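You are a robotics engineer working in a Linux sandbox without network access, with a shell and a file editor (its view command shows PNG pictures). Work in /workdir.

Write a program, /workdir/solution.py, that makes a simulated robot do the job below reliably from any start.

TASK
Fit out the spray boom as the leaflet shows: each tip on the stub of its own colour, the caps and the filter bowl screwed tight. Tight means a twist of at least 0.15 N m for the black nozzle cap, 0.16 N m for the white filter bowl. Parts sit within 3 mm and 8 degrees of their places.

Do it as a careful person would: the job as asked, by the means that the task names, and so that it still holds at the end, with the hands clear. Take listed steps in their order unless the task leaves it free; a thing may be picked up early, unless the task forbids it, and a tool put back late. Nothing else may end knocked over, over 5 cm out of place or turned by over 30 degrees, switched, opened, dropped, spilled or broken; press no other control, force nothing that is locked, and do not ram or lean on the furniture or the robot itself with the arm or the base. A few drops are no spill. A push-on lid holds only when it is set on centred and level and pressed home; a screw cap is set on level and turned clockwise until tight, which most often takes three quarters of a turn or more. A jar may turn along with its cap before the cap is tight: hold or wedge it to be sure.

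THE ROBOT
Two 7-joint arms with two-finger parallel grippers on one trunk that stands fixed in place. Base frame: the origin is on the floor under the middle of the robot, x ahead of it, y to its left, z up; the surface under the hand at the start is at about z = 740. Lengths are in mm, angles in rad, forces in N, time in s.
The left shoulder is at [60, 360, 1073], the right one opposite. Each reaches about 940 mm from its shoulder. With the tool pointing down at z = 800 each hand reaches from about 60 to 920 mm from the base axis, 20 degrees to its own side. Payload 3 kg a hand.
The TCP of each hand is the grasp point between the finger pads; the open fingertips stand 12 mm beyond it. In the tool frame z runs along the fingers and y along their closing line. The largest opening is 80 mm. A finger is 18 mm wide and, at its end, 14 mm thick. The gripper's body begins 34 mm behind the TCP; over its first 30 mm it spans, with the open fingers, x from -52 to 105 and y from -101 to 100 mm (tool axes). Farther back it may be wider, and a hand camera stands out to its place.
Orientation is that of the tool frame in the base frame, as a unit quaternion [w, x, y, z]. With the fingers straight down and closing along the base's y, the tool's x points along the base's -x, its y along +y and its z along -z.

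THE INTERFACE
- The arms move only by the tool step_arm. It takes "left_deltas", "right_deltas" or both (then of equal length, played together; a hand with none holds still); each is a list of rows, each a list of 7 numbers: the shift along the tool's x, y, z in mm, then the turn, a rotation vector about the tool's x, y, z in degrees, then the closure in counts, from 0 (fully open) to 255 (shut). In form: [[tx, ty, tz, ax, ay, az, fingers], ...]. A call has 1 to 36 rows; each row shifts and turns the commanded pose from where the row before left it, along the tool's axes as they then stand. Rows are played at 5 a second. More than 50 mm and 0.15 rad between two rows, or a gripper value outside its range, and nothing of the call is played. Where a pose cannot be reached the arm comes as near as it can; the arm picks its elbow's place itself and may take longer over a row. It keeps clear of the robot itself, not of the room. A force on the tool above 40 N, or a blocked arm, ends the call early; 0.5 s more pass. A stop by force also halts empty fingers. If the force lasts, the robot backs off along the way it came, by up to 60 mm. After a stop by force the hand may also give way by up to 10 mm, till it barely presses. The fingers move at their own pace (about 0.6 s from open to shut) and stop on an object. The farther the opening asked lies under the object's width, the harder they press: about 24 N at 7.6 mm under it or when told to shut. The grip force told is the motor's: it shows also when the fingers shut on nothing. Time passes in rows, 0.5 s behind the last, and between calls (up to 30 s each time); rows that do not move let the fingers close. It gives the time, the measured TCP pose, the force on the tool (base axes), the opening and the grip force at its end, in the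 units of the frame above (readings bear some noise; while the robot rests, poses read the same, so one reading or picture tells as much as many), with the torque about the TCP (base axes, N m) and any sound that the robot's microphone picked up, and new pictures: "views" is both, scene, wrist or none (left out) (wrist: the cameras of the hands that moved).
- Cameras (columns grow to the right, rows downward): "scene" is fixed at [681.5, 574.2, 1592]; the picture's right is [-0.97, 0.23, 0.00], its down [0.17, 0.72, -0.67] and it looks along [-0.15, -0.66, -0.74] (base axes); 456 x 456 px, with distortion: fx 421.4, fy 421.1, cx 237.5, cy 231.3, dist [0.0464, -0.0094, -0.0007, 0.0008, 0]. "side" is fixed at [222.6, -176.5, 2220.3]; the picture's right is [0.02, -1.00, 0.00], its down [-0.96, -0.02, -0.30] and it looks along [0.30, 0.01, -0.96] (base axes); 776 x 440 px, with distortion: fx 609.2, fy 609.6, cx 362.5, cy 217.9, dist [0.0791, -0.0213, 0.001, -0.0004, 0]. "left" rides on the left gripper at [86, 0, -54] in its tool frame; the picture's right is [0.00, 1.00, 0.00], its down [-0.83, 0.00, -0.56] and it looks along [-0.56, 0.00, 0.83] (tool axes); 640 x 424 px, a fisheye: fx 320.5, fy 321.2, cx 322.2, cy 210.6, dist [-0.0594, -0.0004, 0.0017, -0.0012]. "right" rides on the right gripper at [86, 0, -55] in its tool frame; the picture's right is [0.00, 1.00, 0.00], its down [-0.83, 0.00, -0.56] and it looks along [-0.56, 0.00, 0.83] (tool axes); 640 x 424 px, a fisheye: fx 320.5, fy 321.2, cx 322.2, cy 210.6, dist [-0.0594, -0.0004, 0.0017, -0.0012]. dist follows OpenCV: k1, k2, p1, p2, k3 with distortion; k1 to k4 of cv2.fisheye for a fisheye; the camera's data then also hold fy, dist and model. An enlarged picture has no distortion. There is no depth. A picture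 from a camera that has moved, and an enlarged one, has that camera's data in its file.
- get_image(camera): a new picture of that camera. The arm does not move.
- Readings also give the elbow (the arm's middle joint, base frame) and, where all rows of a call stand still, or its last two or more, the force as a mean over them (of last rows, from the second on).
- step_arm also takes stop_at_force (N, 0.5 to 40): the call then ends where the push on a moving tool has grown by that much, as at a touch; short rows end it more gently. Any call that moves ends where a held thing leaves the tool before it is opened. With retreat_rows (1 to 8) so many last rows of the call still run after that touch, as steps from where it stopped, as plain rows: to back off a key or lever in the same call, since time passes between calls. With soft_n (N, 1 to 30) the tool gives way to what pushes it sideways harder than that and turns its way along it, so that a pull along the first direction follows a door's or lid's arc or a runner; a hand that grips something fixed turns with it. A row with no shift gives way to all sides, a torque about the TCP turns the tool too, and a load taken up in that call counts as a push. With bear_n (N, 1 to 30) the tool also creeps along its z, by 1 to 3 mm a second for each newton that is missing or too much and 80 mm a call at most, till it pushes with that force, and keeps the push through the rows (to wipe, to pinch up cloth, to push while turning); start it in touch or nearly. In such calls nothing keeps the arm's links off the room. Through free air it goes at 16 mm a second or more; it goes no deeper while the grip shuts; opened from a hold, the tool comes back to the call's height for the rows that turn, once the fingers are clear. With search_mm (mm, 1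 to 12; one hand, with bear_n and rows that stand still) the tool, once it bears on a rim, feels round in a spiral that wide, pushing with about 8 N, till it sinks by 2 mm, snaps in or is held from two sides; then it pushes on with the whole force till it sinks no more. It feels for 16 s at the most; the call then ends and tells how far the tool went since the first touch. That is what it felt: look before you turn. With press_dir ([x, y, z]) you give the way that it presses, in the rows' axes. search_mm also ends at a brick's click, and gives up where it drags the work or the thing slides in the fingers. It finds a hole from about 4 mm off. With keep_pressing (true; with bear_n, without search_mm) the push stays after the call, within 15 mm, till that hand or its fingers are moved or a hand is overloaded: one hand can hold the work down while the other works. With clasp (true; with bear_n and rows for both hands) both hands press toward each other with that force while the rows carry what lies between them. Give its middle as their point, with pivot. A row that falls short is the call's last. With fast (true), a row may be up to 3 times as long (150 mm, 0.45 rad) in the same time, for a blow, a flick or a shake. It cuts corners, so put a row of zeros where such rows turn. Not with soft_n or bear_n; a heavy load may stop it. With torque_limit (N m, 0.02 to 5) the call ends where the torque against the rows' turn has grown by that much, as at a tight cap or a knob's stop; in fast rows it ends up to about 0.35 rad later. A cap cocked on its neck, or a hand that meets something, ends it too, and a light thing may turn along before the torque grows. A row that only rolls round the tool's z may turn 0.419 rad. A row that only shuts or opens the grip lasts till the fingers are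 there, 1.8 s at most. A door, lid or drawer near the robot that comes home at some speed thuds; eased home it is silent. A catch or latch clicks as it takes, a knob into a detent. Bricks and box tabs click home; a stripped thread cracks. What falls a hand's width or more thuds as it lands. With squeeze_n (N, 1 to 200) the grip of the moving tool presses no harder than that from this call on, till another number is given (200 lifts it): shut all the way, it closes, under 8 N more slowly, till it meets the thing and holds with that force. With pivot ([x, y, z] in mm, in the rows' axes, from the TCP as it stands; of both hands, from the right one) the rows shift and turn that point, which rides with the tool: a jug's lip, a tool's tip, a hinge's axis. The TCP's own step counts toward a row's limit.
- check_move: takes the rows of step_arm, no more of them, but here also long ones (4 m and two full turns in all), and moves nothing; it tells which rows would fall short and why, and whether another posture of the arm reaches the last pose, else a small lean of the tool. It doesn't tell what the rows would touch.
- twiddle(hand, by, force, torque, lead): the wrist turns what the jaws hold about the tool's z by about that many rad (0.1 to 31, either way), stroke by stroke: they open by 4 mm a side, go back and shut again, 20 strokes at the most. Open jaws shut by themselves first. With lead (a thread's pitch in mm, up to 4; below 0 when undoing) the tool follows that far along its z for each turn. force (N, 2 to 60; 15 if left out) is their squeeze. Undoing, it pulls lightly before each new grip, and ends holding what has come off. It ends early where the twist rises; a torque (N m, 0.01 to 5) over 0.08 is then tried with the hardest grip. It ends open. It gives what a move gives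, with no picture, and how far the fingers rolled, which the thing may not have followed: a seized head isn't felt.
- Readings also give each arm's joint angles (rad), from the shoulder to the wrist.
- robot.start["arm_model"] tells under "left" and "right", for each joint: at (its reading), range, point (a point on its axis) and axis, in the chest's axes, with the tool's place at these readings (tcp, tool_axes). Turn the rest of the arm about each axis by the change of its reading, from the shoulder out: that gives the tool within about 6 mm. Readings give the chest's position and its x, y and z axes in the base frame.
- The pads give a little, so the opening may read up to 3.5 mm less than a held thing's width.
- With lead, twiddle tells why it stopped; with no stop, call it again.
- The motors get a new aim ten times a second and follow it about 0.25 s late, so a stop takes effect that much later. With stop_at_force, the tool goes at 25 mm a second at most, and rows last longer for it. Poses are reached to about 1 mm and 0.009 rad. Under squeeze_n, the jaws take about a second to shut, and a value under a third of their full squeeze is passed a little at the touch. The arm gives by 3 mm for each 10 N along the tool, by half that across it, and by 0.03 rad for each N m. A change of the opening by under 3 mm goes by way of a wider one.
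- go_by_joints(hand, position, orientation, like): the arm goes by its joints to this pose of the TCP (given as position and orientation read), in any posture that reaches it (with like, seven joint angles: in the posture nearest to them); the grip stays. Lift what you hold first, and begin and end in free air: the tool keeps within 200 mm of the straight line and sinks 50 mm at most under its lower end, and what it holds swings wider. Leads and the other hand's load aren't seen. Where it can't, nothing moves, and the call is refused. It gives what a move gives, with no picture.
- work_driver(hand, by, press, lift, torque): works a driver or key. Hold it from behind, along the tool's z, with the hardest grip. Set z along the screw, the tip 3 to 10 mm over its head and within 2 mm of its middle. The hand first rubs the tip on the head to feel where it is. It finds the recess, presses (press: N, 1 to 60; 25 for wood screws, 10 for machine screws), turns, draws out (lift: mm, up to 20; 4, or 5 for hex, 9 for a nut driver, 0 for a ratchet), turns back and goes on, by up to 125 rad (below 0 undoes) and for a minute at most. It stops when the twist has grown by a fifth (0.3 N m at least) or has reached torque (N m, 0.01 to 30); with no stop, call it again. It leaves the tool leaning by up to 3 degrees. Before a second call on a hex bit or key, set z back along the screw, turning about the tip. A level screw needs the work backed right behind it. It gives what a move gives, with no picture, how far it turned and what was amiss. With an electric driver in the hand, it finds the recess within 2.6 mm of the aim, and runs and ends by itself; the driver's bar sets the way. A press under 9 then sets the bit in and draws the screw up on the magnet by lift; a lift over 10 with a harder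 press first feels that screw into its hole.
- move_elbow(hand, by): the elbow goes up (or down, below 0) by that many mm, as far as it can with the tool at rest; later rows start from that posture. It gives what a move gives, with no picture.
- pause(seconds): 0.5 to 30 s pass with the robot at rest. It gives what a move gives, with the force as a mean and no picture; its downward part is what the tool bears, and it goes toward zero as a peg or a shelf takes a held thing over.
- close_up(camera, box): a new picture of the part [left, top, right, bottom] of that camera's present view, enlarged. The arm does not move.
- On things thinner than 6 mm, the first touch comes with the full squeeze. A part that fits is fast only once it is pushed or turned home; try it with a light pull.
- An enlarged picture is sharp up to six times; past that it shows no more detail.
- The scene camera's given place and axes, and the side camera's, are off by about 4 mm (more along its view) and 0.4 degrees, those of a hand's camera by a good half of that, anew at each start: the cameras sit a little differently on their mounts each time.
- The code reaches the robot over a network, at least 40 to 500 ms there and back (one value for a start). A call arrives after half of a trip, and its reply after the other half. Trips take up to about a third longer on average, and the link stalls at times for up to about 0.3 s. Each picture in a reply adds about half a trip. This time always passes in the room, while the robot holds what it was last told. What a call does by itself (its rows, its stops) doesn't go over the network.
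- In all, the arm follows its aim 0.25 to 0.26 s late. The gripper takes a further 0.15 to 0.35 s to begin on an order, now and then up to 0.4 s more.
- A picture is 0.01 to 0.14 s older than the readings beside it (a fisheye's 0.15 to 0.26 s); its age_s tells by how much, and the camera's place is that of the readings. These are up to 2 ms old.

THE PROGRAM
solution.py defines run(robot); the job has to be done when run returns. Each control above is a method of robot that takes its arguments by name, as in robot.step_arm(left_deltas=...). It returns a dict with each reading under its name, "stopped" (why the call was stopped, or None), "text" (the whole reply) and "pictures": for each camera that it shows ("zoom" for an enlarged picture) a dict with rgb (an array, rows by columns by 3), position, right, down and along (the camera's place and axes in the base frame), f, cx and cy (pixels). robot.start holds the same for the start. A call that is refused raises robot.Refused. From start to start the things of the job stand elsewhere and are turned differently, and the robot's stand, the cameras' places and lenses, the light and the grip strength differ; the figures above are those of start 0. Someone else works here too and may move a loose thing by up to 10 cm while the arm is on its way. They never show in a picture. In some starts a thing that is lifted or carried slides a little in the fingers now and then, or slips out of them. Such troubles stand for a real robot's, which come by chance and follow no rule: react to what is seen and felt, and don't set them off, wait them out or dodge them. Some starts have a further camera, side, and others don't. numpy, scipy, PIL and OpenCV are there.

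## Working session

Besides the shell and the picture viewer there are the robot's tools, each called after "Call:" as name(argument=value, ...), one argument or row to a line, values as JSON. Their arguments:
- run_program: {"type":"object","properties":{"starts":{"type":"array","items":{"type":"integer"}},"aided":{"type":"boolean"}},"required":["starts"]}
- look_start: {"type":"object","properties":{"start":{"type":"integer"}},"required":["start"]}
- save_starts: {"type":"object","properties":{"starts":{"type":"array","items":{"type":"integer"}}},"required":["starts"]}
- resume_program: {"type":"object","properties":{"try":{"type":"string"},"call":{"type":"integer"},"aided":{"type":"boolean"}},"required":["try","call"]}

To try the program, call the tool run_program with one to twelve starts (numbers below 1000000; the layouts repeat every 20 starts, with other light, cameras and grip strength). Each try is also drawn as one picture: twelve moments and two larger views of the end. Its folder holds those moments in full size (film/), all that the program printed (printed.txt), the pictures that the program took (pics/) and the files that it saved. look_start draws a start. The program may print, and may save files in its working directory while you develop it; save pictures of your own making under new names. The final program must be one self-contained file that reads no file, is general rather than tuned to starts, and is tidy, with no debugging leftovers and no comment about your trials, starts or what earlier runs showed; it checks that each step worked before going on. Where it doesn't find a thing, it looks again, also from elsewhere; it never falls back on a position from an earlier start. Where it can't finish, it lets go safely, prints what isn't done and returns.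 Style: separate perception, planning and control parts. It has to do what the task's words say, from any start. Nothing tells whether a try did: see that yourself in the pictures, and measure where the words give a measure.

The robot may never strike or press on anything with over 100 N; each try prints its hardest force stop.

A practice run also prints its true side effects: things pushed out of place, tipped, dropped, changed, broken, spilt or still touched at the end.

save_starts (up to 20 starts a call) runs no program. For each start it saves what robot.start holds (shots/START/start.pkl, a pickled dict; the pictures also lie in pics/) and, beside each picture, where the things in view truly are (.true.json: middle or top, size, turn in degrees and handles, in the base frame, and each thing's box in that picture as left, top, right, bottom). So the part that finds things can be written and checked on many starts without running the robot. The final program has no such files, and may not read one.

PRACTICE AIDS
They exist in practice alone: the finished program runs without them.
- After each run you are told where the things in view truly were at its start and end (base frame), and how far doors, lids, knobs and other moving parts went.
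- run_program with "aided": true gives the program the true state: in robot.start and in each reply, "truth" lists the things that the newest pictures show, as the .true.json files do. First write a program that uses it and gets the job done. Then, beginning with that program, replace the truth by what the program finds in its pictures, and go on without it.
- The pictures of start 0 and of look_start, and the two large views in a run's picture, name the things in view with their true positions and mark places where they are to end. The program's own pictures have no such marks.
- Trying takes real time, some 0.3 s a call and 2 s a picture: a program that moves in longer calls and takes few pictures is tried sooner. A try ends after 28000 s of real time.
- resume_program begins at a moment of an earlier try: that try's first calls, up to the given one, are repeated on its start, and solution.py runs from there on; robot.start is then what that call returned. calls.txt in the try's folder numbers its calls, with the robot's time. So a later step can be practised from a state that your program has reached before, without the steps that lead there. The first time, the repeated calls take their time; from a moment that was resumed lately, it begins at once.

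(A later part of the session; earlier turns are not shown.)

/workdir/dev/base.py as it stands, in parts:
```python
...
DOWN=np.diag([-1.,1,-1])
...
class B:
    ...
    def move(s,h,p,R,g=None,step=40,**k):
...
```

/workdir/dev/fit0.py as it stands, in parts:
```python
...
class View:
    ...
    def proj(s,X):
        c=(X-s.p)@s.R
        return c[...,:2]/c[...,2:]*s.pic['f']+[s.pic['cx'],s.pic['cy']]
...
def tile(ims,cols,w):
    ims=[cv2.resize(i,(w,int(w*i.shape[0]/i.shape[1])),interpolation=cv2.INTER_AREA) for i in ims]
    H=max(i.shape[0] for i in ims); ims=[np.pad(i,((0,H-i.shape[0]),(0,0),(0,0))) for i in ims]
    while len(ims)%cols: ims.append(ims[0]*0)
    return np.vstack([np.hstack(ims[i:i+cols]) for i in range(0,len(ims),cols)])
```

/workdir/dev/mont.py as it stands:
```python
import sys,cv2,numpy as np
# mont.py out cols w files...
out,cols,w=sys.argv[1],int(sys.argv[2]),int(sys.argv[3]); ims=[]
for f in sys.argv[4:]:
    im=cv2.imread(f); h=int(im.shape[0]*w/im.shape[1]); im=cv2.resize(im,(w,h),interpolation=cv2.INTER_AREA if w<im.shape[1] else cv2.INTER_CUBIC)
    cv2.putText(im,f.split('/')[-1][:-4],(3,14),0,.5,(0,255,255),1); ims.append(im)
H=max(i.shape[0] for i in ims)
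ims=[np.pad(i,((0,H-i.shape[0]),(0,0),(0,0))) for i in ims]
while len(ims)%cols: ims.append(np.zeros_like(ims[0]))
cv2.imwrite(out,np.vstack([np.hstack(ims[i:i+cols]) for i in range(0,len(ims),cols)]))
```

View /workdir/dev/m.png

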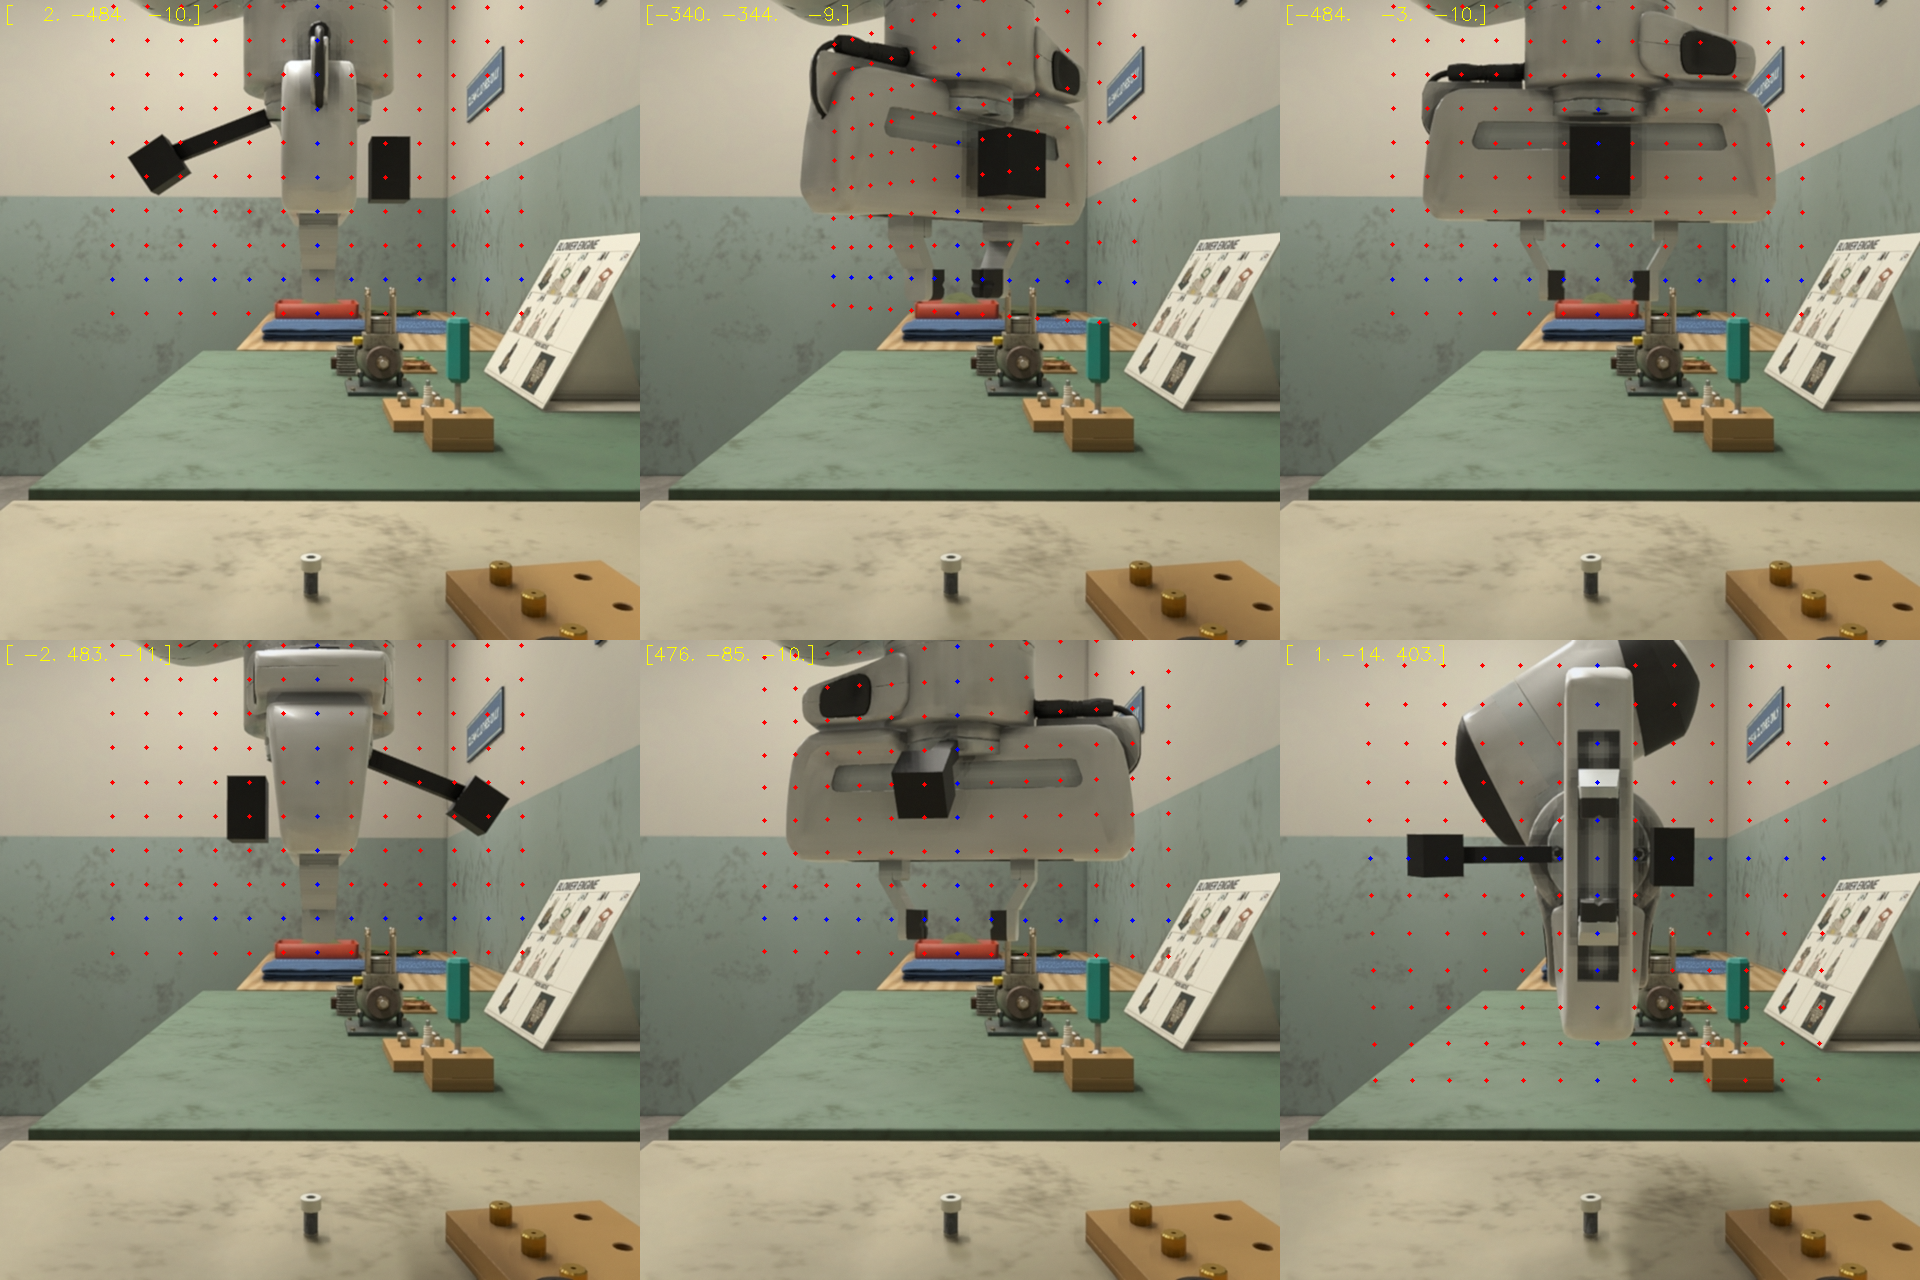

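```bash
cd /workdir; awk '/START/{s=$2} !/START/{print s,$0}' dev/stats.txt | grep tip | grep -v '\[740.0, 757.0\]\|zzz'; awk '/START/{s=$2} !/START/{print s,$0}' dev/stats.txt | grep -v ' 0 \[7'; python3 dev/mont.py dev/m.png 6 330 runs/010_start3/pics/*zoom.png; cat runs/010_start3/pics/*zoom.json | head -c 300
```

```text
2     red nozzle tip [677.0, -396.0, 760.0] [19.0, 19.0, 17.0] -92.0 0 [752.0, 769.0] 
7     red nozzle tip [682.0, -520.0, 748.0] [19.0, 19.0, 17.0] 83.0 121 [732.0, 764.0] 
8     red nozzle tip [621.0, -594.0, 760.0] [19.0, 19.0, 17.0] 160.0 0 [752.0, 769.0] 
13     blue nozzle tip [753.0, -117.0, 748.0] [19.0, 19.0, 17.0] 119.0 121 [732.0, 764.0] 
15     yellow nozzle tip [674.0, 75.0, 748.0] [19.0, 19.0, 17.0] -138.0 121 [732.0, 764.0] 
17     yellow nozzle tip [575.0, -173.0, 756.0] [19.0, 19.0, 17.0] -177.0 0 [748.0, 765.0] 
19     green nozzle tip [694.0, -263.0, 760.0] [19.0, 19.0, 17.0] 81.0 0 [752.0, 769.0] 
7     red nozzle tip [682.0, -520.0, 748.0] [19.0, 19.0, 17.0] 83.0 121 [732.0, 764.0] 
13     blue nozzle tip [753.0, -117.0, 748.0] [19.0, 19.0, 17.0] 119.0 121 [732.0, 764.0] 
15     green nozzle tip [590.0, -251.0, 748.0] [19.0, 19.0, 17.0] -19.0 180 [740.0, 757.0] 
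15     yellow nozzle tip [674.0, 75.0, 748.0] [19.0, 19.0, 17.0] -138.0 121 [732.0, 764.0] 
{"position": [370.2, 398.9, 1066.7], "right": [0.0001, 1.0, -0.0021], "down": [0.8271, 0.0011, 0.5621], "along": [0.5621, -0.0017, -0.8271], "f": 493.1, "cx": 320.4, "cy": 466.0, "age_s": 0.223}{"position": [370.9, 210.1, 1073.9], "right": [-0.0007, 1.0, -0.0027], "down": [0.8268, 0.0021, 0.5625], "
```

View /workdir/dev/m.png

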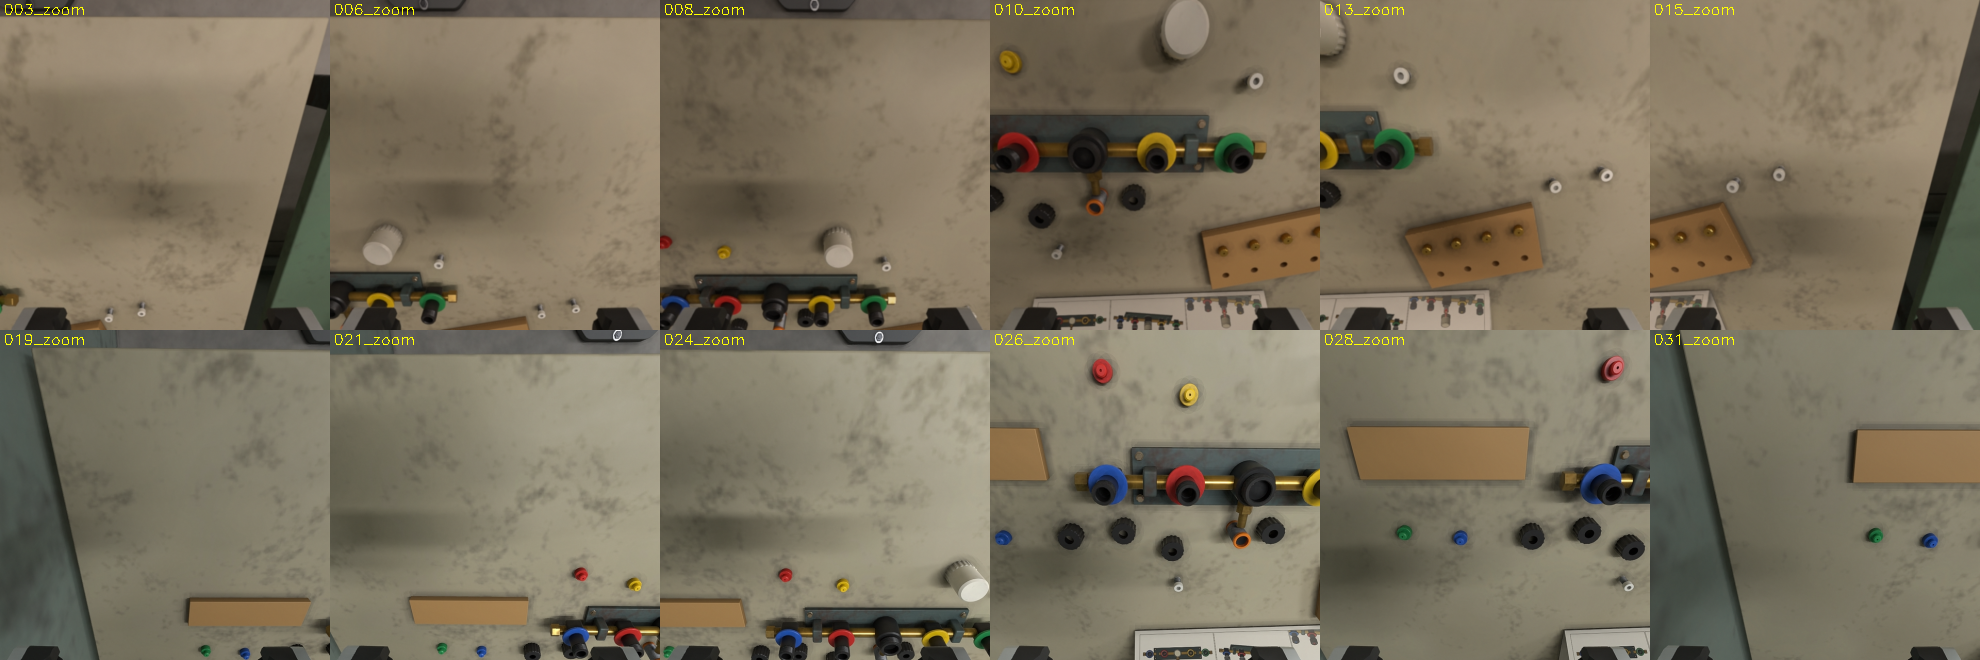

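```bash
cd /workdir; cat dev/base.py > solution.py; cat >> solution.py <<'E'
def run(robot):
    b=B(robot); D=[]; b.show=lambda *a:None
    for h,ys in (('left',(10,215,420)),('right',(-190,-395,-600))):
        o='right' if h=='left' else 'left'
        b.move(o,[400,450 if o=='left' else -450,1020],DOWN)
        for x,y in [(430,y) for y in ys[::-1]]+[(655,y) for y in ys]:
            b.move(h,[x+86,y,1000],DOWN)
            D.append((h,robot.close_up(camera=h,box=[182,10,462,290])['pictures']['zoom']))
    pickle.dump(D,open('D.pkl','wb'))
E
```

```text
(no output)
```

Call:
run_program(
  starts=[1,4,6,7,9,10,12,13,15,17,19],
)

```text
start 1: the program ran to its end; ended at 29 s after 26 calls; force stops 0; side effects: none; picture: runs/011_start1/film.png
truly, at the start (base frame, mm): white nozzle strainer middle [706.0, 213.0, 753.0], turned 171.0 degrees; brass swirl core middle [588.0, 356.0, 766.0], turned -103.0 degrees; green nozzle tip middle [549.0, -156.0, 748.0], turned 171.0 degrees; white nozzle strainer middle [424.0, 272.0, 753.0], turned 136.0 degrees; brass swirl core middle [578.0, 311.0, 766.0], turned -103.0 degrees; yellow nozzle tip middle [648.0, -494.0, 748.0], turned 6.0 degrees; white nozzle strainer middle [734.0, -140.0, 753.0], turned -20.0 degrees; brass swirl core middle [568.0, 266.0, 766.0], turned -103.0 degrees; red nozzle tip middle [493.0, -316.0, 748.0], turned 148.0 degrees; white nozzle strainer middle [744.0, 243.0, 753.0], turned 29.0 degrees; brass swirl core middle [558.0, 222.0, 766.0], turned -103.0 degrees; blue nozzle tip middle [772.0, -257.0, 748.0], turned -133.0 degrees; orange filter screen middle [650.0, -25.0, 762.0], turned -123.0 degrees; black nozzle cap middle [688.0, -138.0, 751.0],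 turned 18.0 degrees; black nozzle cap middle [782.0, -369.0, 751.0], turned -26.0 degrees; black nozzle cap middle [665.0, -341.0, 751.0], turned -40.0 degrees
truly, at the end (base frame, mm): white nozzle strainer middle [706.0, 213.0, 753.0], turned 171.0 degrees; brass swirl core middle [588.0, 356.0, 766.0], turned -103.0 degrees; green nozzle tip middle [549.0, -156.0, 748.0], turned 171.0 degrees; white nozzle strainer middle [424.0, 272.0, 753.0], turned 136.0 degrees; brass swirl core middle [578.0, 311.0, 766.0], turned -103.0 degrees; yellow nozzle tip middle [648.0, -494.0, 748.0], turned 6.0 degrees; white nozzle strainer middle [734.0, -140.0, 753.0], turned -20.0 degrees; brass swirl core middle [568.0, 266.0, 766.0], turned -103.0 degrees; red nozzle tip middle [493.0, -316.0, 748.0], turned 148.0 degrees; white nozzle strainer middle [744.0, 243.0, 753.0], turned 29.0 degrees; brass swirl core middle [558.0, 222.0, 766.0], turned -103.0 degrees; blue nozzle tip middle [772.0, -257.0, 748.0], turned -133.0 degrees; orange filter screen middle [650.0, -25.0, 762.0], turned -123.0 degrees; black nozzle cap middle [688.0, -138.0, 751.0], turned 18.0 degrees; black nozzle cap middle [782.0, -369.0, 751.0], turned -26.0 degrees; black nozzle cap middle [665.0, -341.0, 751.0], turned -40.0 degrees

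start 4: the program ran to its end; ended at 32 s after 26 calls; force stops 0; side effects: none; picture: runs/011_start4/film.png
truly, at the start (base frame, mm): white nozzle strainer middle [407.0, 133.0, 753.0], turned 62.0 degrees; brass swirl core middle [739.0, 322.0, 766.0], turned -104.0 degrees; green nozzle tip middle [522.0, -340.0, 748.0], turned -54.0 degrees; white nozzle strainer middle [480.0, 328.0, 753.0], turned -173.0 degrees; brass swirl core middle [728.0, 278.0, 766.0], turned -104.0 degrees; yellow nozzle tip middle [496.0, -7.0, 748.0], turned -127.0 degrees; white nozzle strainer middle [633.0, 158.0, 753.0], turned 91.0 degrees; brass swirl core middle [717.0, 233.0, 766.0], turned -104.0 degrees; red nozzle tip middle [791.0, -263.0, 748.0], turned 14.0 degrees; white nozzle strainer middle [701.0, -68.0, 753.0], turned 111.0 degrees; brass swirl core middle [705.0, 189.0, 766.0], turned -104.0 degrees; blue nozzle tip middle [491.0, -210.0, 748.0], turned -78.0 degrees; orange filter screen middle [805.0, -67.0, 762.0], turned -15.0 degrees; black nozzle cap middle [769.0, -427.0, 751.0], turned -172.0 degrees; black nozzle cap middle [684.0, -224.0, 751.0], turned -123.0 degrees; black nozzle cap middle [653.0, 50.0, 751.0], turned 9.0 degrees
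truly, at the end (base frame, mm): white nozzle strainer middle [407.0, 133.0, 753.0], turned 62.0 degrees; brass swirl core middle [739.0, 322.0, 766.0], turned -104.0 degrees; green nozzle tip middle [522.0, -340.0, 748.0], turned -54.0 degrees; white nozzle strainer middle [480.0, 328.0, 753.0], turned -173.0 degrees; brass swirl core middle [728.0, 278.0, 766.0], turned -104.0 degrees; yellow nozzle tip middle [496.0, -7.0, 748.0], turned -127.0 degrees; white nozzle strainer middle [633.0, 158.0, 753.0], turned 91.0 degrees; brass swirl core middle [717.0, 233.0, 766.0], turned -104.0 degrees; red nozzle tip middle [791.0, -263.0, 748.0], turned 14.0 degrees; white nozzle strainer middle [701.0, -68.0, 753.0], turned 111.0 degrees; brass swirl core middle [705.0, 189.0, 766.0], turned -104.0 degrees; blue nozzle tip middle [491.0, -210.0, 748.0], turned -78.0 degrees; orange filter screen middle [805.0, -67.0, 762.0], turned -15.0 degrees; black nozzle cap middle [769.0, -427.0, 751.0], turned -172.0 degrees; black nozzle cap middle [684.0, -224.0, 751.0], turned -123.0 degrees; black nozzle cap middle [653.0, 50.0, 751.0], turned 9.0 degrees

start 6: the program ran to its end; ended at 29 s after 26 calls; force stops 0; side effects: none; picture: runs/011_start6/film.png
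truly, at the start (base frame, mm): white nozzle strainer middle [507.0, -16.0, 753.0], turned -39.0 degrees; brass swirl core middle [670.0, 288.0, 766.0], turned -93.0 degrees; green nozzle tip middle [626.0, -634.0, 748.0], turned -13.0 degrees; white nozzle strainer middle [741.0, 1.0, 753.0], turned 131.0 degrees; brass swirl core middle [668.0, 242.0, 766.0], turned -93.0 degrees; yellow nozzle tip middle [697.0, -445.0, 748.0], turned -123.0 degrees; white nozzle strainer middle [695.0, 74.0, 753.0], turned 24.0 degrees; brass swirl core middle [665.0, 196.0, 766.0], turned -93.0 degrees; red nozzle tip middle [575.0, -650.0, 748.0], turned -4.0 degrees; white nozzle strainer middle [521.0, 250.0, 753.0], turned 55.0 degrees; brass swirl core middle [663.0, 150.0, 766.0], turned -93.0 degrees; blue nozzle tip middle [794.0, -198.0, 748.0], turned 137.0 degrees; orange filter screen middle [772.0, -63.0, 762.0], turned -34.0 degrees; black nozzle cap middle [935.0, -476.0, 751.0], turned 18.0 degrees; black nozzle cap middle [807.0, -253.0, 751.0], turned 77.0 degrees; black nozzle cap middle [585.0, -233.0, 751.0], turned -96.0 degrees
truly, at the end (base frame, mm): white nozzle strainer middle [507.0, -16.0, 753.0], turned -39.0 degrees; brass swirl core middle [670.0, 288.0, 766.0], turned -93.0 degrees; green nozzle tip middle [626.0, -634.0, 748.0], turned -13.0 degrees; white nozzle strainer middle [741.0, 1.0, 753.0], turned 131.0 degrees; brass swirl core middle [668.0, 242.0, 766.0], turned -93.0 degrees; yellow nozzle tip middle [697.0, -445.0, 748.0], turned -123.0 degrees; white nozzle strainer middle [695.0, 74.0, 753.0], turned 24.0 degrees; brass swirl core middle [665.0, 196.0, 766.0], turned -93.0 degrees; red nozzle tip middle [575.0, -650.0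, 748.0], turned -4.0 degrees; white nozzle strainer middle [521.0, 250.0, 753.0], turned 55.0 degrees; brass swirl core middle [663.0, 150.0, 766.0], turned -93.0 degrees; blue nozzle tip middle [794.0, -198.0, 748.0], turned 137.0 degrees; orange filter screen middle [772.0, -63.0, 762.0], turned -34.0 degrees; black nozzle cap middle [935.0, -476.0, 751.0], turned 18.0 degrees; black nozzle cap middle [807.0, -253.0, 751.0], turned 77.0 degrees; black nozzle cap middle [585.0, -233.0, 751.0], turned -96.0 degrees

start 7: the program ran to its end; ended at 32 s after 26 calls; force stops 2, the hardest at 40 N; side effects: none; picture: runs/011_start7/film.png
truly, at the start (base frame, mm): white nozzle strainer middle [508.0, 161.0, 753.0], turned -165.0 degrees; brass swirl core middle [652.0, 354.0, 766.0], turned -90.0 degrees; green nozzle tip middle [546.0, -420.0, 748.0], turned -2.0 degrees; white nozzle strainer middle [828.0, 287.0, 753.0], turned -97.0 degrees; brass swirl core middle [652.0, 308.0, 766.0], turned -90.0 degrees; yellow nozzle tip middle [559.0, -319.0, 748.0], turned 92.0 degrees; white nozzle strainer middle [785.0, 315.0, 753.0], turned 134.0 degrees; brass swirl core middle [652.0, 262.0, 766.0], turned -90.0 degrees; red nozzle tip middle [682.0, -520.0, 748.0], turned 83.0 degrees; white nozzle strainer middle [422.0, 69.0, 753.0], turned -87.0 degrees; brass swirl core middle [652.0, 216.0, 766.0], turned -90.0 degrees; blue nozzle tip middle [664.0, -434.0, 748.0], turned -83.0 degrees; orange filter screen middle [811.0, -174.0, 762.0], turned 150.0 degrees; black nozzle cap middle [788.0, -533.0, 751.0], turned -150.0 degrees; black nozzle cap middle [747.0, -192.0, 751.0], turned -57.0 degrees; black nozzle cap middle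 [883.0, -455.0, 751.0], turned -116.0 degrees
truly, at the end (base frame, mm): white nozzle strainer middle [508.0, 161.0, 753.0], turned -165.0 degrees; brass swirl core middle [652.0, 354.0, 766.0], turned -90.0 degrees; green nozzle tip middle [546.0, -420.0, 748.0], turned -2.0 degrees; white nozzle strainer middle [828.0, 287.0, 753.0], turned -97.0 degrees; brass swirl core middle [652.0, 308.0, 766.0], turned -90.0 degrees; yellow nozzle tip middle [559.0, -319.0, 748.0], turned 92.0 degrees; white nozzle strainer middle [785.0, 315.0, 753.0], turned 134.0 degrees; brass swirl core middle [652.0, 262.0, 766.0], turned -90.0 degrees; red nozzle tip middle [682.0, -520.0, 748.0], turned 83.0 degrees; white nozzle strainer middle [422.0, 69.0, 753.0], turned -87.0 degrees; brass swirl core middle [652.0, 216.0, 766.0], turned -90.0 degrees; blue nozzle tip middle [664.0, -434.0, 748.0], turned -83.0 degrees; orange filter screen middle [811.0, -174.0, 762.0], turned 150.0 degrees; black nozzle cap middle [788.0, -533.0, 751.0], turned -150.0 degrees; black nozzle cap middle [747.0, -192.0, 751.0], turned -57.0 degrees; black nozzle cap middle [883.0, -455.0, 751.0], turned -116.0 degrees

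start 9: the program ran to its end; ended at 33 s after 26 calls; force stops 1, the hardest at 40 N; side effects: none; picture: runs/011_start9/film.png
truly, at the start (base frame, mm): white nozzle strainer middle [733.0, 47.0, 753.0], turned 167.0 degrees; brass swirl core middle [581.0, 380.0, 766.0], turned -84.0 degrees; green nozzle tip middle [670.0, -508.0, 748.0], turned -71.0 degrees; white nozzle strainer middle [438.0, -32.0, 753.0], turned -10.0 degrees; brass swirl core middle [585.0, 334.0, 766.0], turned -84.0 degrees; yellow nozzle tip middle [508.0, -99.0, 748.0], turned 82.0 degrees; white nozzle strainer middle [652.0, 130.0, 753.0], turned 122.0 degrees; brass swirl core middle [590.0, 288.0, 766.0], turned -84.0 degrees; red nozzle tip middle [789.0, -400.0, 748.0], turned 179.0 degrees; white nozzle strainer middle [458.0, 33.0, 753.0], turned 61.0 degrees; brass swirl core middle [594.0, 243.0, 766.0], turned -84.0 degrees; blue nozzle tip middle [524.0, -36.0, 748.0], turned 99.0 degrees; orange filter screen middle [759.0, 214.0, 762.0], turned 102.0 degrees; black nozzle cap middle [757.0, -534.0, 751.0], turned 80.0 degrees; black nozzle cap middle [749.0, -327.0, 751.0], turned -37.0 degrees; black nozzle cap middle [658.0, -27.0, 751.0], turned 139.0 degrees
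truly, at the end (base frame, mm): white nozzle strainer middle [733.0, 47.0, 753.0], turned 167.0 degrees; brass swirl core middle [581.0, 380.0, 766.0], turned -84.0 degrees; green nozzle tip middle [670.0, -508.0, 748.0], turned -71.0 degrees; white nozzle strainer middle [438.0, -32.0, 753.0], turned -10.0 degrees; brass swirl core middle [585.0, 334.0, 766.0], turned -84.0 degrees; yellow nozzle tip middle [508.0, -99.0, 748.0], turned 82.0 degrees; white nozzle strainer middle [652.0, 130.0, 753.0], turned 122.0 degrees; brass swirl core middle [590.0, 288.0, 766.0], turned -84.0 degrees; red nozzle tip middle [789.0, -400.0, 748.0], turned 179.0 degrees; white nozzle strainer middle [458.0, 33.0, 753.0], turned 61.0 degrees; brass swirl core middle [594.0, 243.0, 766.0], turned -84.0 degrees; blue nozzle tip middle [524.0, -36.0, 748.0], turned 99.0 degrees; orange filter screen middle [759.0, 214.0, 762.0], turned 102.0 degrees; black nozzle cap middle [757.0, -534.0, 751.0], turned 80.0 degrees; black nozzle cap middle [749.0, -327.0, 751.0], turned -37.0 degrees; black nozzle cap middle [658.0, -27.0, 751.0], turned 139.0 degrees

start 10: the program ran to its end; ended at 39 s after 26 calls; force stops 0; side effects: none; picture: runs/011_start10/film.png
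truly, at the start (base frame, mm): white nozzle strainer middle [915.0, -228.0, 753.0], turned 4.0 degrees; brass swirl core middle [780.0, 207.0, 766.0], turned -112.0 degrees; green nozzle tip middle [779.0, -523.0, 748.0], turned 81.0 degrees; white nozzle strainer middle [613.0, 259.0, 753.0], turned 168.0 degrees; brass swirl core middle [762.0, 164.0, 766.0], turned -112.0 degrees; yellow nozzle tip middle [690.0, -713.0, 748.0], turned 131.0 degrees; white nozzle strainer middle [599.0, 78.0, 753.0], turned 66.0 degrees; brass swirl core middle [744.0, 122.0, 766.0], turned -112.0 degrees; red nozzle tip middle [620.0, -542.0, 748.0], turned -179.0 degrees; white nozzle strainer middle [831.0, -79.0, 753.0], turned -165.0 degrees; brass swirl core middle [727.0, 79.0, 766.0], turned -112.0 degrees; blue nozzle tip middle [608.0, -630.0, 748.0], turned 173.0 degrees; orange filter screen middle [786.0, -141.0, 762.0], turned -169.0 degrees; black nozzle cap middle [774.0, -590.0, 751.0], turned -138.0 degrees; black nozzle cap middle [792.0, -369.0, 751.0], turned 39.0 degrees; black nozzle cap middle [786.0, -659.0, 751.0], turned 25.0 degrees
truly, at the end (base frame, mm): white nozzle strainer middle [915.0, -228.0, 753.0], turned 4.0 degrees; brass swirl core middle [780.0, 207.0, 766.0], turned -112.0 degrees; green nozzle tip middle [779.0, -523.0, 748.0], turned 81.0 degrees; white nozzle strainer middle [613.0, 259.0, 753.0], turned 168.0 degrees; brass swirl core middle [762.0, 164.0, 766.0], turned -112.0 degrees; yellow nozzle tip middle [690.0, -713.0, 748.0], turned 131.0 degrees; white nozzle strainer middle [599.0, 78.0, 753.0], turned 66.0 degrees; brass swirl core middle [744.0, 122.0, 766.0], turned -112.0 degrees; red nozzle tip middle [620.0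, -542.0, 748.0], turned -179.0 degrees; white nozzle strainer middle [831.0, -79.0, 753.0], turned -165.0 degrees; brass swirl core middle [727.0, 79.0, 766.0], turned -112.0 degrees; blue nozzle tip middle [608.0, -630.0, 748.0], turned 173.0 degrees; orange filter screen middle [786.0, -141.0, 762.0], turned -169.0 degrees; black nozzle cap middle [774.0, -590.0, 751.0], turned -138.0 degrees; black nozzle cap middle [792.0, -369.0, 751.0], turned 39.0 degrees; black nozzle cap middle [786.0, -659.0, 751.0], turned 25.0 degrees

start 12: the program ran to its end; ended at 32 s after 26 calls; force stops 0; side effects: none; picture: runs/011_start12/film.png
truly, at the start (base frame, mm): white nozzle strainer middle [827.0, 120.0, 753.0], turned -90.0 degrees; brass swirl core middle [603.0, 344.0, 766.0], turned -91.0 degrees; green nozzle tip middle [825.0, -471.0, 748.0], turned -137.0 degrees; white nozzle strainer middle [792.0, 61.0, 753.0], turned 11.0 degrees; brass swirl core middle [603.0, 298.0, 766.0], turned -91.0 degrees; yellow nozzle tip middle [545.0, -515.0, 748.0], turned 119.0 degrees; white nozzle strainer middle [782.0, 160.0, 753.0], turned 175.0 degrees; brass swirl core middle [602.0, 252.0, 766.0], turned -91.0 degrees; red nozzle tip middle [581.0, -315.0, 748.0], turned 83.0 degrees; white nozzle strainer middle [747.0, -77.0, 753.0], turned -102.0 degrees; brass swirl core middle [601.0, 206.0, 766.0], turned -91.0 degrees; blue nozzle tip middle [745.0, -560.0, 748.0], turned -179.0 degrees; orange filter screen middle [787.0, -146.0, 762.0], turned 155.0 degrees; black nozzle cap middle [724.0, -281.0, 751.0], turned 3.0 degrees; black nozzle cap middle [818.0, -233.0, 751.0], turned -159.0 degrees; black nozzle cap middle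 [832.0, -358.0, 751.0], turned 145.0 degrees
truly, at the end (base frame, mm): white nozzle strainer middle [827.0, 120.0, 753.0], turned -90.0 degrees; brass swirl core middle [603.0, 344.0, 766.0], turned -91.0 degrees; green nozzle tip middle [825.0, -471.0, 748.0], turned -137.0 degrees; white nozzle strainer middle [792.0, 61.0, 753.0], turned 11.0 degrees; brass swirl core middle [603.0, 298.0, 766.0], turned -91.0 degrees; yellow nozzle tip middle [545.0, -515.0, 748.0], turned 119.0 degrees; white nozzle strainer middle [782.0, 160.0, 753.0], turned 175.0 degrees; brass swirl core middle [602.0, 252.0, 766.0], turned -91.0 degrees; red nozzle tip middle [581.0, -315.0, 748.0], turned 83.0 degrees; white nozzle strainer middle [747.0, -77.0, 753.0], turned -102.0 degrees; brass swirl core middle [601.0, 206.0, 766.0], turned -91.0 degrees; blue nozzle tip middle [745.0, -560.0, 748.0], turned -179.0 degrees; orange filter screen middle [787.0, -146.0, 762.0], turned 155.0 degrees; black nozzle cap middle [724.0, -281.0, 751.0], turned 3.0 degrees; black nozzle cap middle [818.0, -233.0, 751.0], turned -159.0 degrees; black nozzle cap middle [832.0, -358.0, 751.0], turned 145.0 degrees

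start 13: the program ran to its end; ended at 32 s after 26 calls; force stops 0; side effects: none; picture: runs/011_start13/film.png
truly, at the start (base frame, mm): white nozzle strainer middle [694.0, 439.0, 753.0], turned -98.0 degrees; brass swirl core middle [703.0, 366.0, 766.0], turned -82.0 degrees; green nozzle tip middle [600.0, -371.0, 748.0], turned 104.0 degrees; white nozzle strainer middle [846.0, -72.0, 753.0], turned 52.0 degrees; brass swirl core middle [710.0, 321.0, 766.0], turned -82.0 degrees; yellow nozzle tip middle [582.0, -461.0, 748.0], turned 91.0 degrees; white nozzle strainer middle [797.0, 161.0, 753.0], turned -11.0 degrees; brass swirl core middle [716.0, 275.0, 766.0], turned -82.0 degrees; red nozzle tip middle [888.0, -436.0, 748.0], turned -27.0 degrees; white nozzle strainer middle [640.0, 289.0, 753.0], turned 127.0 degrees; brass swirl core middle [723.0, 230.0, 766.0], turned -82.0 degrees; blue nozzle tip middle [753.0, -117.0, 748.0], turned 119.0 degrees; orange filter screen middle [756.0, -3.0, 762.0], turned 135.0 degrees; black nozzle cap middle [819.0, -369.0, 751.0], turned -60.0 degrees; black nozzle cap middle [495.0, -480.0, 751.0], turned 80.0 degrees; black nozzle cap middle [657.0, -548.0, 751.0], turned 107.0 degrees
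truly, at the end (base frame, mm): white nozzle strainer middle [694.0, 439.0, 753.0], turned -98.0 degrees; brass swirl core middle [703.0, 366.0, 766.0], turned -82.0 degrees; green nozzle tip middle [600.0, -371.0, 748.0], turned 104.0 degrees; white nozzle strainer middle [846.0, -72.0, 753.0], turned 52.0 degrees; brass swirl core middle [710.0, 321.0, 766.0], turned -82.0 degrees; yellow nozzle tip middle [582.0, -461.0, 748.0], turned 91.0 degrees; white nozzle strainer middle [797.0, 161.0, 753.0], turned -11.0 degrees; brass swirl core middle [716.0, 275.0, 766.0], turned -82.0 degrees; red nozzle tip middle [888.0, -436.0, 748.0], turned -27.0 degrees; white nozzle strainer middle [640.0, 289.0, 753.0], turned 127.0 degrees; brass swirl core middle [723.0, 230.0, 766.0], turned -82.0 degrees; blue nozzle tip middle [753.0, -117.0, 748.0], turned 119.0 degrees; orange filter screen middle [756.0, -3.0, 762.0], turned 135.0 degrees; black nozzle cap middle [819.0, -369.0, 751.0], turned -60.0 degrees; black nozzle cap middle [495.0, -480.0, 751.0], turned 80.0 degrees; black nozzle cap middle [657.0, -548.0, 751.0], turned 107.0 degrees

start 15: the program ran to its end; ended at 36 s after 26 calls; force stops 2, the hardest at 40 N; side effects: none; picture: runs/011_start15/film.png
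truly, at the start (base frame, mm): white nozzle strainer middle [640.0, 475.0, 753.0], turned -140.0 degrees; brass swirl core middle [504.0, 405.0, 766.0], turned -117.0 degrees; green nozzle tip middle [590.0, -251.0, 748.0], turned -19.0 degrees; white nozzle strainer middle [776.0, 420.0, 753.0], turned -43.0 degrees; brass swirl core middle [483.0, 364.0, 766.0], turned -117.0 degrees; yellow nozzle tip middle [674.0, 75.0, 748.0], turned -138.0 degrees; white nozzle strainer middle [718.0, 244.0, 753.0], turned 42.0 degrees; brass swirl core middle [463.0, 323.0, 766.0], turned -117.0 degrees; red nozzle tip middle [625.0, -422.0, 748.0], turned 25.0 degrees; white nozzle strainer middle [728.0, 166.0, 753.0], turned 102.0 degrees; brass swirl core middle [442.0, 282.0, 766.0], turned -117.0 degrees; blue nozzle tip middle [498.0, -156.0, 748.0], turned 101.0 degrees; orange filter screen middle [791.0, 334.0, 762.0], turned -144.0 degrees; black nozzle cap middle [662.0, -179.0, 751.0], turned -78.0 degrees; black nozzle cap middle [810.0, -117.0, 751.0], turned 116.0 degrees; black nozzle cap middle [510.0, 63.0, 751.0], turned 62.0 degrees
truly, at the end (base frame, mm): white nozzle strainer middle [640.0, 475.0, 753.0], turned -140.0 degrees; brass swirl core middle [504.0, 405.0, 766.0], turned -117.0 degrees; green nozzle tip middle [590.0, -251.0, 748.0], turned -19.0 degrees; white nozzle strainer middle [776.0, 420.0, 753.0], turned -43.0 degrees; brass swirl core middle [483.0, 364.0, 766.0], turned -117.0 degrees; yellow nozzle tip middle [674.0, 75.0, 748.0], turned -138.0 degrees; white nozzle strainer middle [718.0, 244.0, 753.0], turned 42.0 degrees; brass swirl core middle [463.0, 323.0, 766.0], turned -117.0 degrees; red nozzle tip middle [625.0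, -422.0, 748.0], turned 25.0 degrees; white nozzle strainer middle [728.0, 166.0, 753.0], turned 102.0 degrees; brass swirl core middle [442.0, 282.0, 766.0], turned -117.0 degrees; blue nozzle tip middle [498.0, -156.0, 748.0], turned 101.0 degrees; orange filter screen middle [791.0, 334.0, 762.0], turned -144.0 degrees; black nozzle cap middle [662.0, -179.0, 751.0], turned -78.0 degrees; black nozzle cap middle [810.0, -117.0, 751.0], turned 116.0 degrees; black nozzle cap middle [510.0, 63.0, 751.0], turned 62.0 degrees

start 17: the program ran to its end; ended at 34 s after 26 calls; force stops 1, the hardest at 40 N; side effects: none; picture: runs/011_start17/film.png
truly, at the start (base frame, mm): white nozzle strainer middle [740.0, 238.0, 753.0], turned 22.0 degrees; brass swirl core middle [488.0, 290.0, 766.0], turned -97.0 degrees; green nozzle tip middle [564.0, -562.0, 748.0], turned -147.0 degrees; white nozzle strainer middle [495.0, 61.0, 753.0], turned 53.0 degrees; brass swirl core middle [483.0, 244.0, 766.0], turned -97.0 degrees; yellow nozzle tip middle [575.0, -173.0, 756.0], turned -177.0 degrees; white nozzle strainer middle [630.0, 245.0, 753.0], turned 127.0 degrees; brass swirl core middle [478.0, 199.0, 766.0], turned -97.0 degrees; red nozzle tip middle [483.0, -499.0, 748.0], turned 106.0 degrees; white nozzle strainer middle [685.0, -54.0, 753.0], turned -83.0 degrees; brass swirl core middle [472.0, 153.0, 766.0], turned -97.0 degrees; blue nozzle tip middle [724.0, -457.0, 748.0], turned 46.0 degrees; orange filter screen middle [644.0, 432.0, 762.0], turned -54.0 degrees; black nozzle cap middle [669.0, -274.0, 751.0], turned 129.0 degrees; black nozzle cap middle [759.0, -85.0, 751.0], turned -115.0 degrees; black nozzle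 cap middle [656.0, -160.0, 751.0], turned 35.0 degrees
truly, at the end (base frame, mm): white nozzle strainer middle [740.0, 238.0, 753.0], turned 22.0 degrees; brass swirl core middle [488.0, 290.0, 766.0], turned -97.0 degrees; green nozzle tip middle [564.0, -562.0, 748.0], turned -147.0 degrees; white nozzle strainer middle [495.0, 61.0, 753.0], turned 53.0 degrees; brass swirl core middle [483.0, 244.0, 766.0], turned -97.0 degrees; yellow nozzle tip middle [575.0, -173.0, 756.0], turned -177.0 degrees; white nozzle strainer middle [630.0, 245.0, 753.0], turned 127.0 degrees; brass swirl core middle [478.0, 199.0, 766.0], turned -97.0 degrees; red nozzle tip middle [483.0, -499.0, 748.0], turned 106.0 degrees; white nozzle strainer middle [685.0, -54.0, 753.0], turned -83.0 degrees; brass swirl core middle [472.0, 153.0, 766.0], turned -97.0 degrees; blue nozzle tip middle [724.0, -457.0, 748.0], turned 46.0 degrees; orange filter screen middle [644.0, 432.0, 762.0], turned -54.0 degrees; black nozzle cap middle [669.0, -274.0, 751.0], turned 129.0 degrees; black nozzle cap middle [759.0, -85.0, 751.0], turned -115.0 degrees; black nozzle cap middle [656.0, -160.0, 751.0], turned 35.0 degrees

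start 19: the program ran to its end; ended at 32 s after 26 calls; force stops 1, the hardest at 40 N; side effects: none; picture: runs/011_start19/film.png
truly, at the start (base frame, mm): white nozzle strainer middle [759.0, 357.0, 753.0], turned -25.0 degrees; brass swirl core middle [612.0, 334.0, 766.0], turned -90.0 degrees; green nozzle tip middle [694.0, -263.0, 760.0], turned 81.0 degrees; white nozzle strainer middle [841.0, 157.0, 753.0], turned -16.0 degrees; brass swirl core middle [612.0, 288.0, 766.0], turned -90.0 degrees; yellow nozzle tip middle [526.0, -257.0, 748.0], turned -143.0 degrees; white nozzle strainer middle [542.0, 344.0, 753.0], turned -83.0 degrees; brass swirl core middle [612.0, 242.0, 766.0], turned -90.0 degrees; red nozzle tip middle [490.0, -494.0, 748.0], turned 19.0 degrees; white nozzle strainer middle [540.0, 250.0, 753.0], turned -112.0 degrees; brass swirl core middle [612.0, 196.0, 766.0], turned -90.0 degrees; blue nozzle tip middle [813.0, -315.0, 748.0], turned -165.0 degrees; orange filter screen middle [821.0, 201.0, 762.0], turned -160.0 degrees; black nozzle cap middle [473.0, -565.0, 751.0], turned 128.0 degrees; black nozzle cap middle [558.0, -560.0, 751.0], turned -123.0 degrees; black nozzle cap middle [725.0, -123.0, 751.0], turned -45.0 degrees
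truly, at the end (base frame, mm): white nozzle strainer middle [759.0, 357.0, 753.0], turned -25.0 degrees; brass swirl core middle [612.0, 334.0, 766.0], turned -90.0 degrees; green nozzle tip middle [694.0, -263.0, 760.0], turned 81.0 degrees; white nozzle strainer middle [841.0, 157.0, 753.0], turned -16.0 degrees; brass swirl core middle [612.0, 288.0, 766.0], turned -90.0 degrees; yellow nozzle tip middle [526.0, -257.0, 748.0], turned -143.0 degrees; white nozzle strainer middle [542.0, 344.0, 753.0], turned -83.0 degrees; brass swirl core middle [612.0, 242.0, 766.0], turned -90.0 degrees; red nozzle tip middle [490.0, -494.0, 748.0], turned 19.0 degrees; white nozzle strainer middle [540.0, 250.0, 753.0], turned -112.0 degrees; brass swirl core middle [612.0, 196.0, 766.0], turned -90.0 degrees; blue nozzle tip middle [813.0, -315.0, 748.0], turned -165.0 degrees; orange filter screen middle [821.0, 201.0, 762.0], turned -160.0 degrees; black nozzle cap middle [473.0, -565.0, 751.0], turned 128.0 degrees; black nozzle cap middle [558.0, -560.0, 751.0], turned -123.0 degrees; black nozzle cap middle [725.0, -123.0, 751.0], turned -45.0 degrees
```

```bash
cd /workdir/dev; cat > mosaic.py <<'E'
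from fit0 import *
import glob,re
ims=[]
for f in sorted(glob.glob('../runs/01[01]_start*/D.pkl'),key=lambda f:int(re.findall(r'start(\d+)',f)[0])):
    D=pickle.load(open(f,'rb'))
    X,Y=np.meshgrid(np.arange(1040,340,-1.),np.arange(540,-820,-1.),indexing='ij'); P=np.dstack([X,Y,X*0+740])
    out=np.zeros(X.shape+(3,),np.uint8); best=np.full(X.shape,1e9)
    for h,z in D:
        v=View(z); u=v.proj(P).astype(np.float32); ok=((u>0)&(u<639)).all(2)&(u[...,1]<590); d=np.linalg.norm(P-v.p-[40,0,0],axis=2); ok&=d<best
        out[ok]=cv2.remap(v.rgb,u[...,0],u[...,1],1)[ok][:,::-1]; best[ok]=d[ok]
    for x in range(400,1001,100): cv2.putText(out,str(x),(0,1040-x),0,.6,(0,255,255))
    for y in range(-800,501,100): cv2.putText(out,'|'+str(y),(540-y,695),0,.6,(0,255,255))
    cv2.putText(out,re.findall(r'start(\d+)',f)[0],(60,40),0,1.5,(0,255,255),2); ims.append(out)
cv2.imwrite('m.png',tile(ims[:8],2,1000)); cv2.imwrite('m2.png',tile(ims[8:],2,1000))
E
python3 mosaic.py
```

```text
(no output)
```

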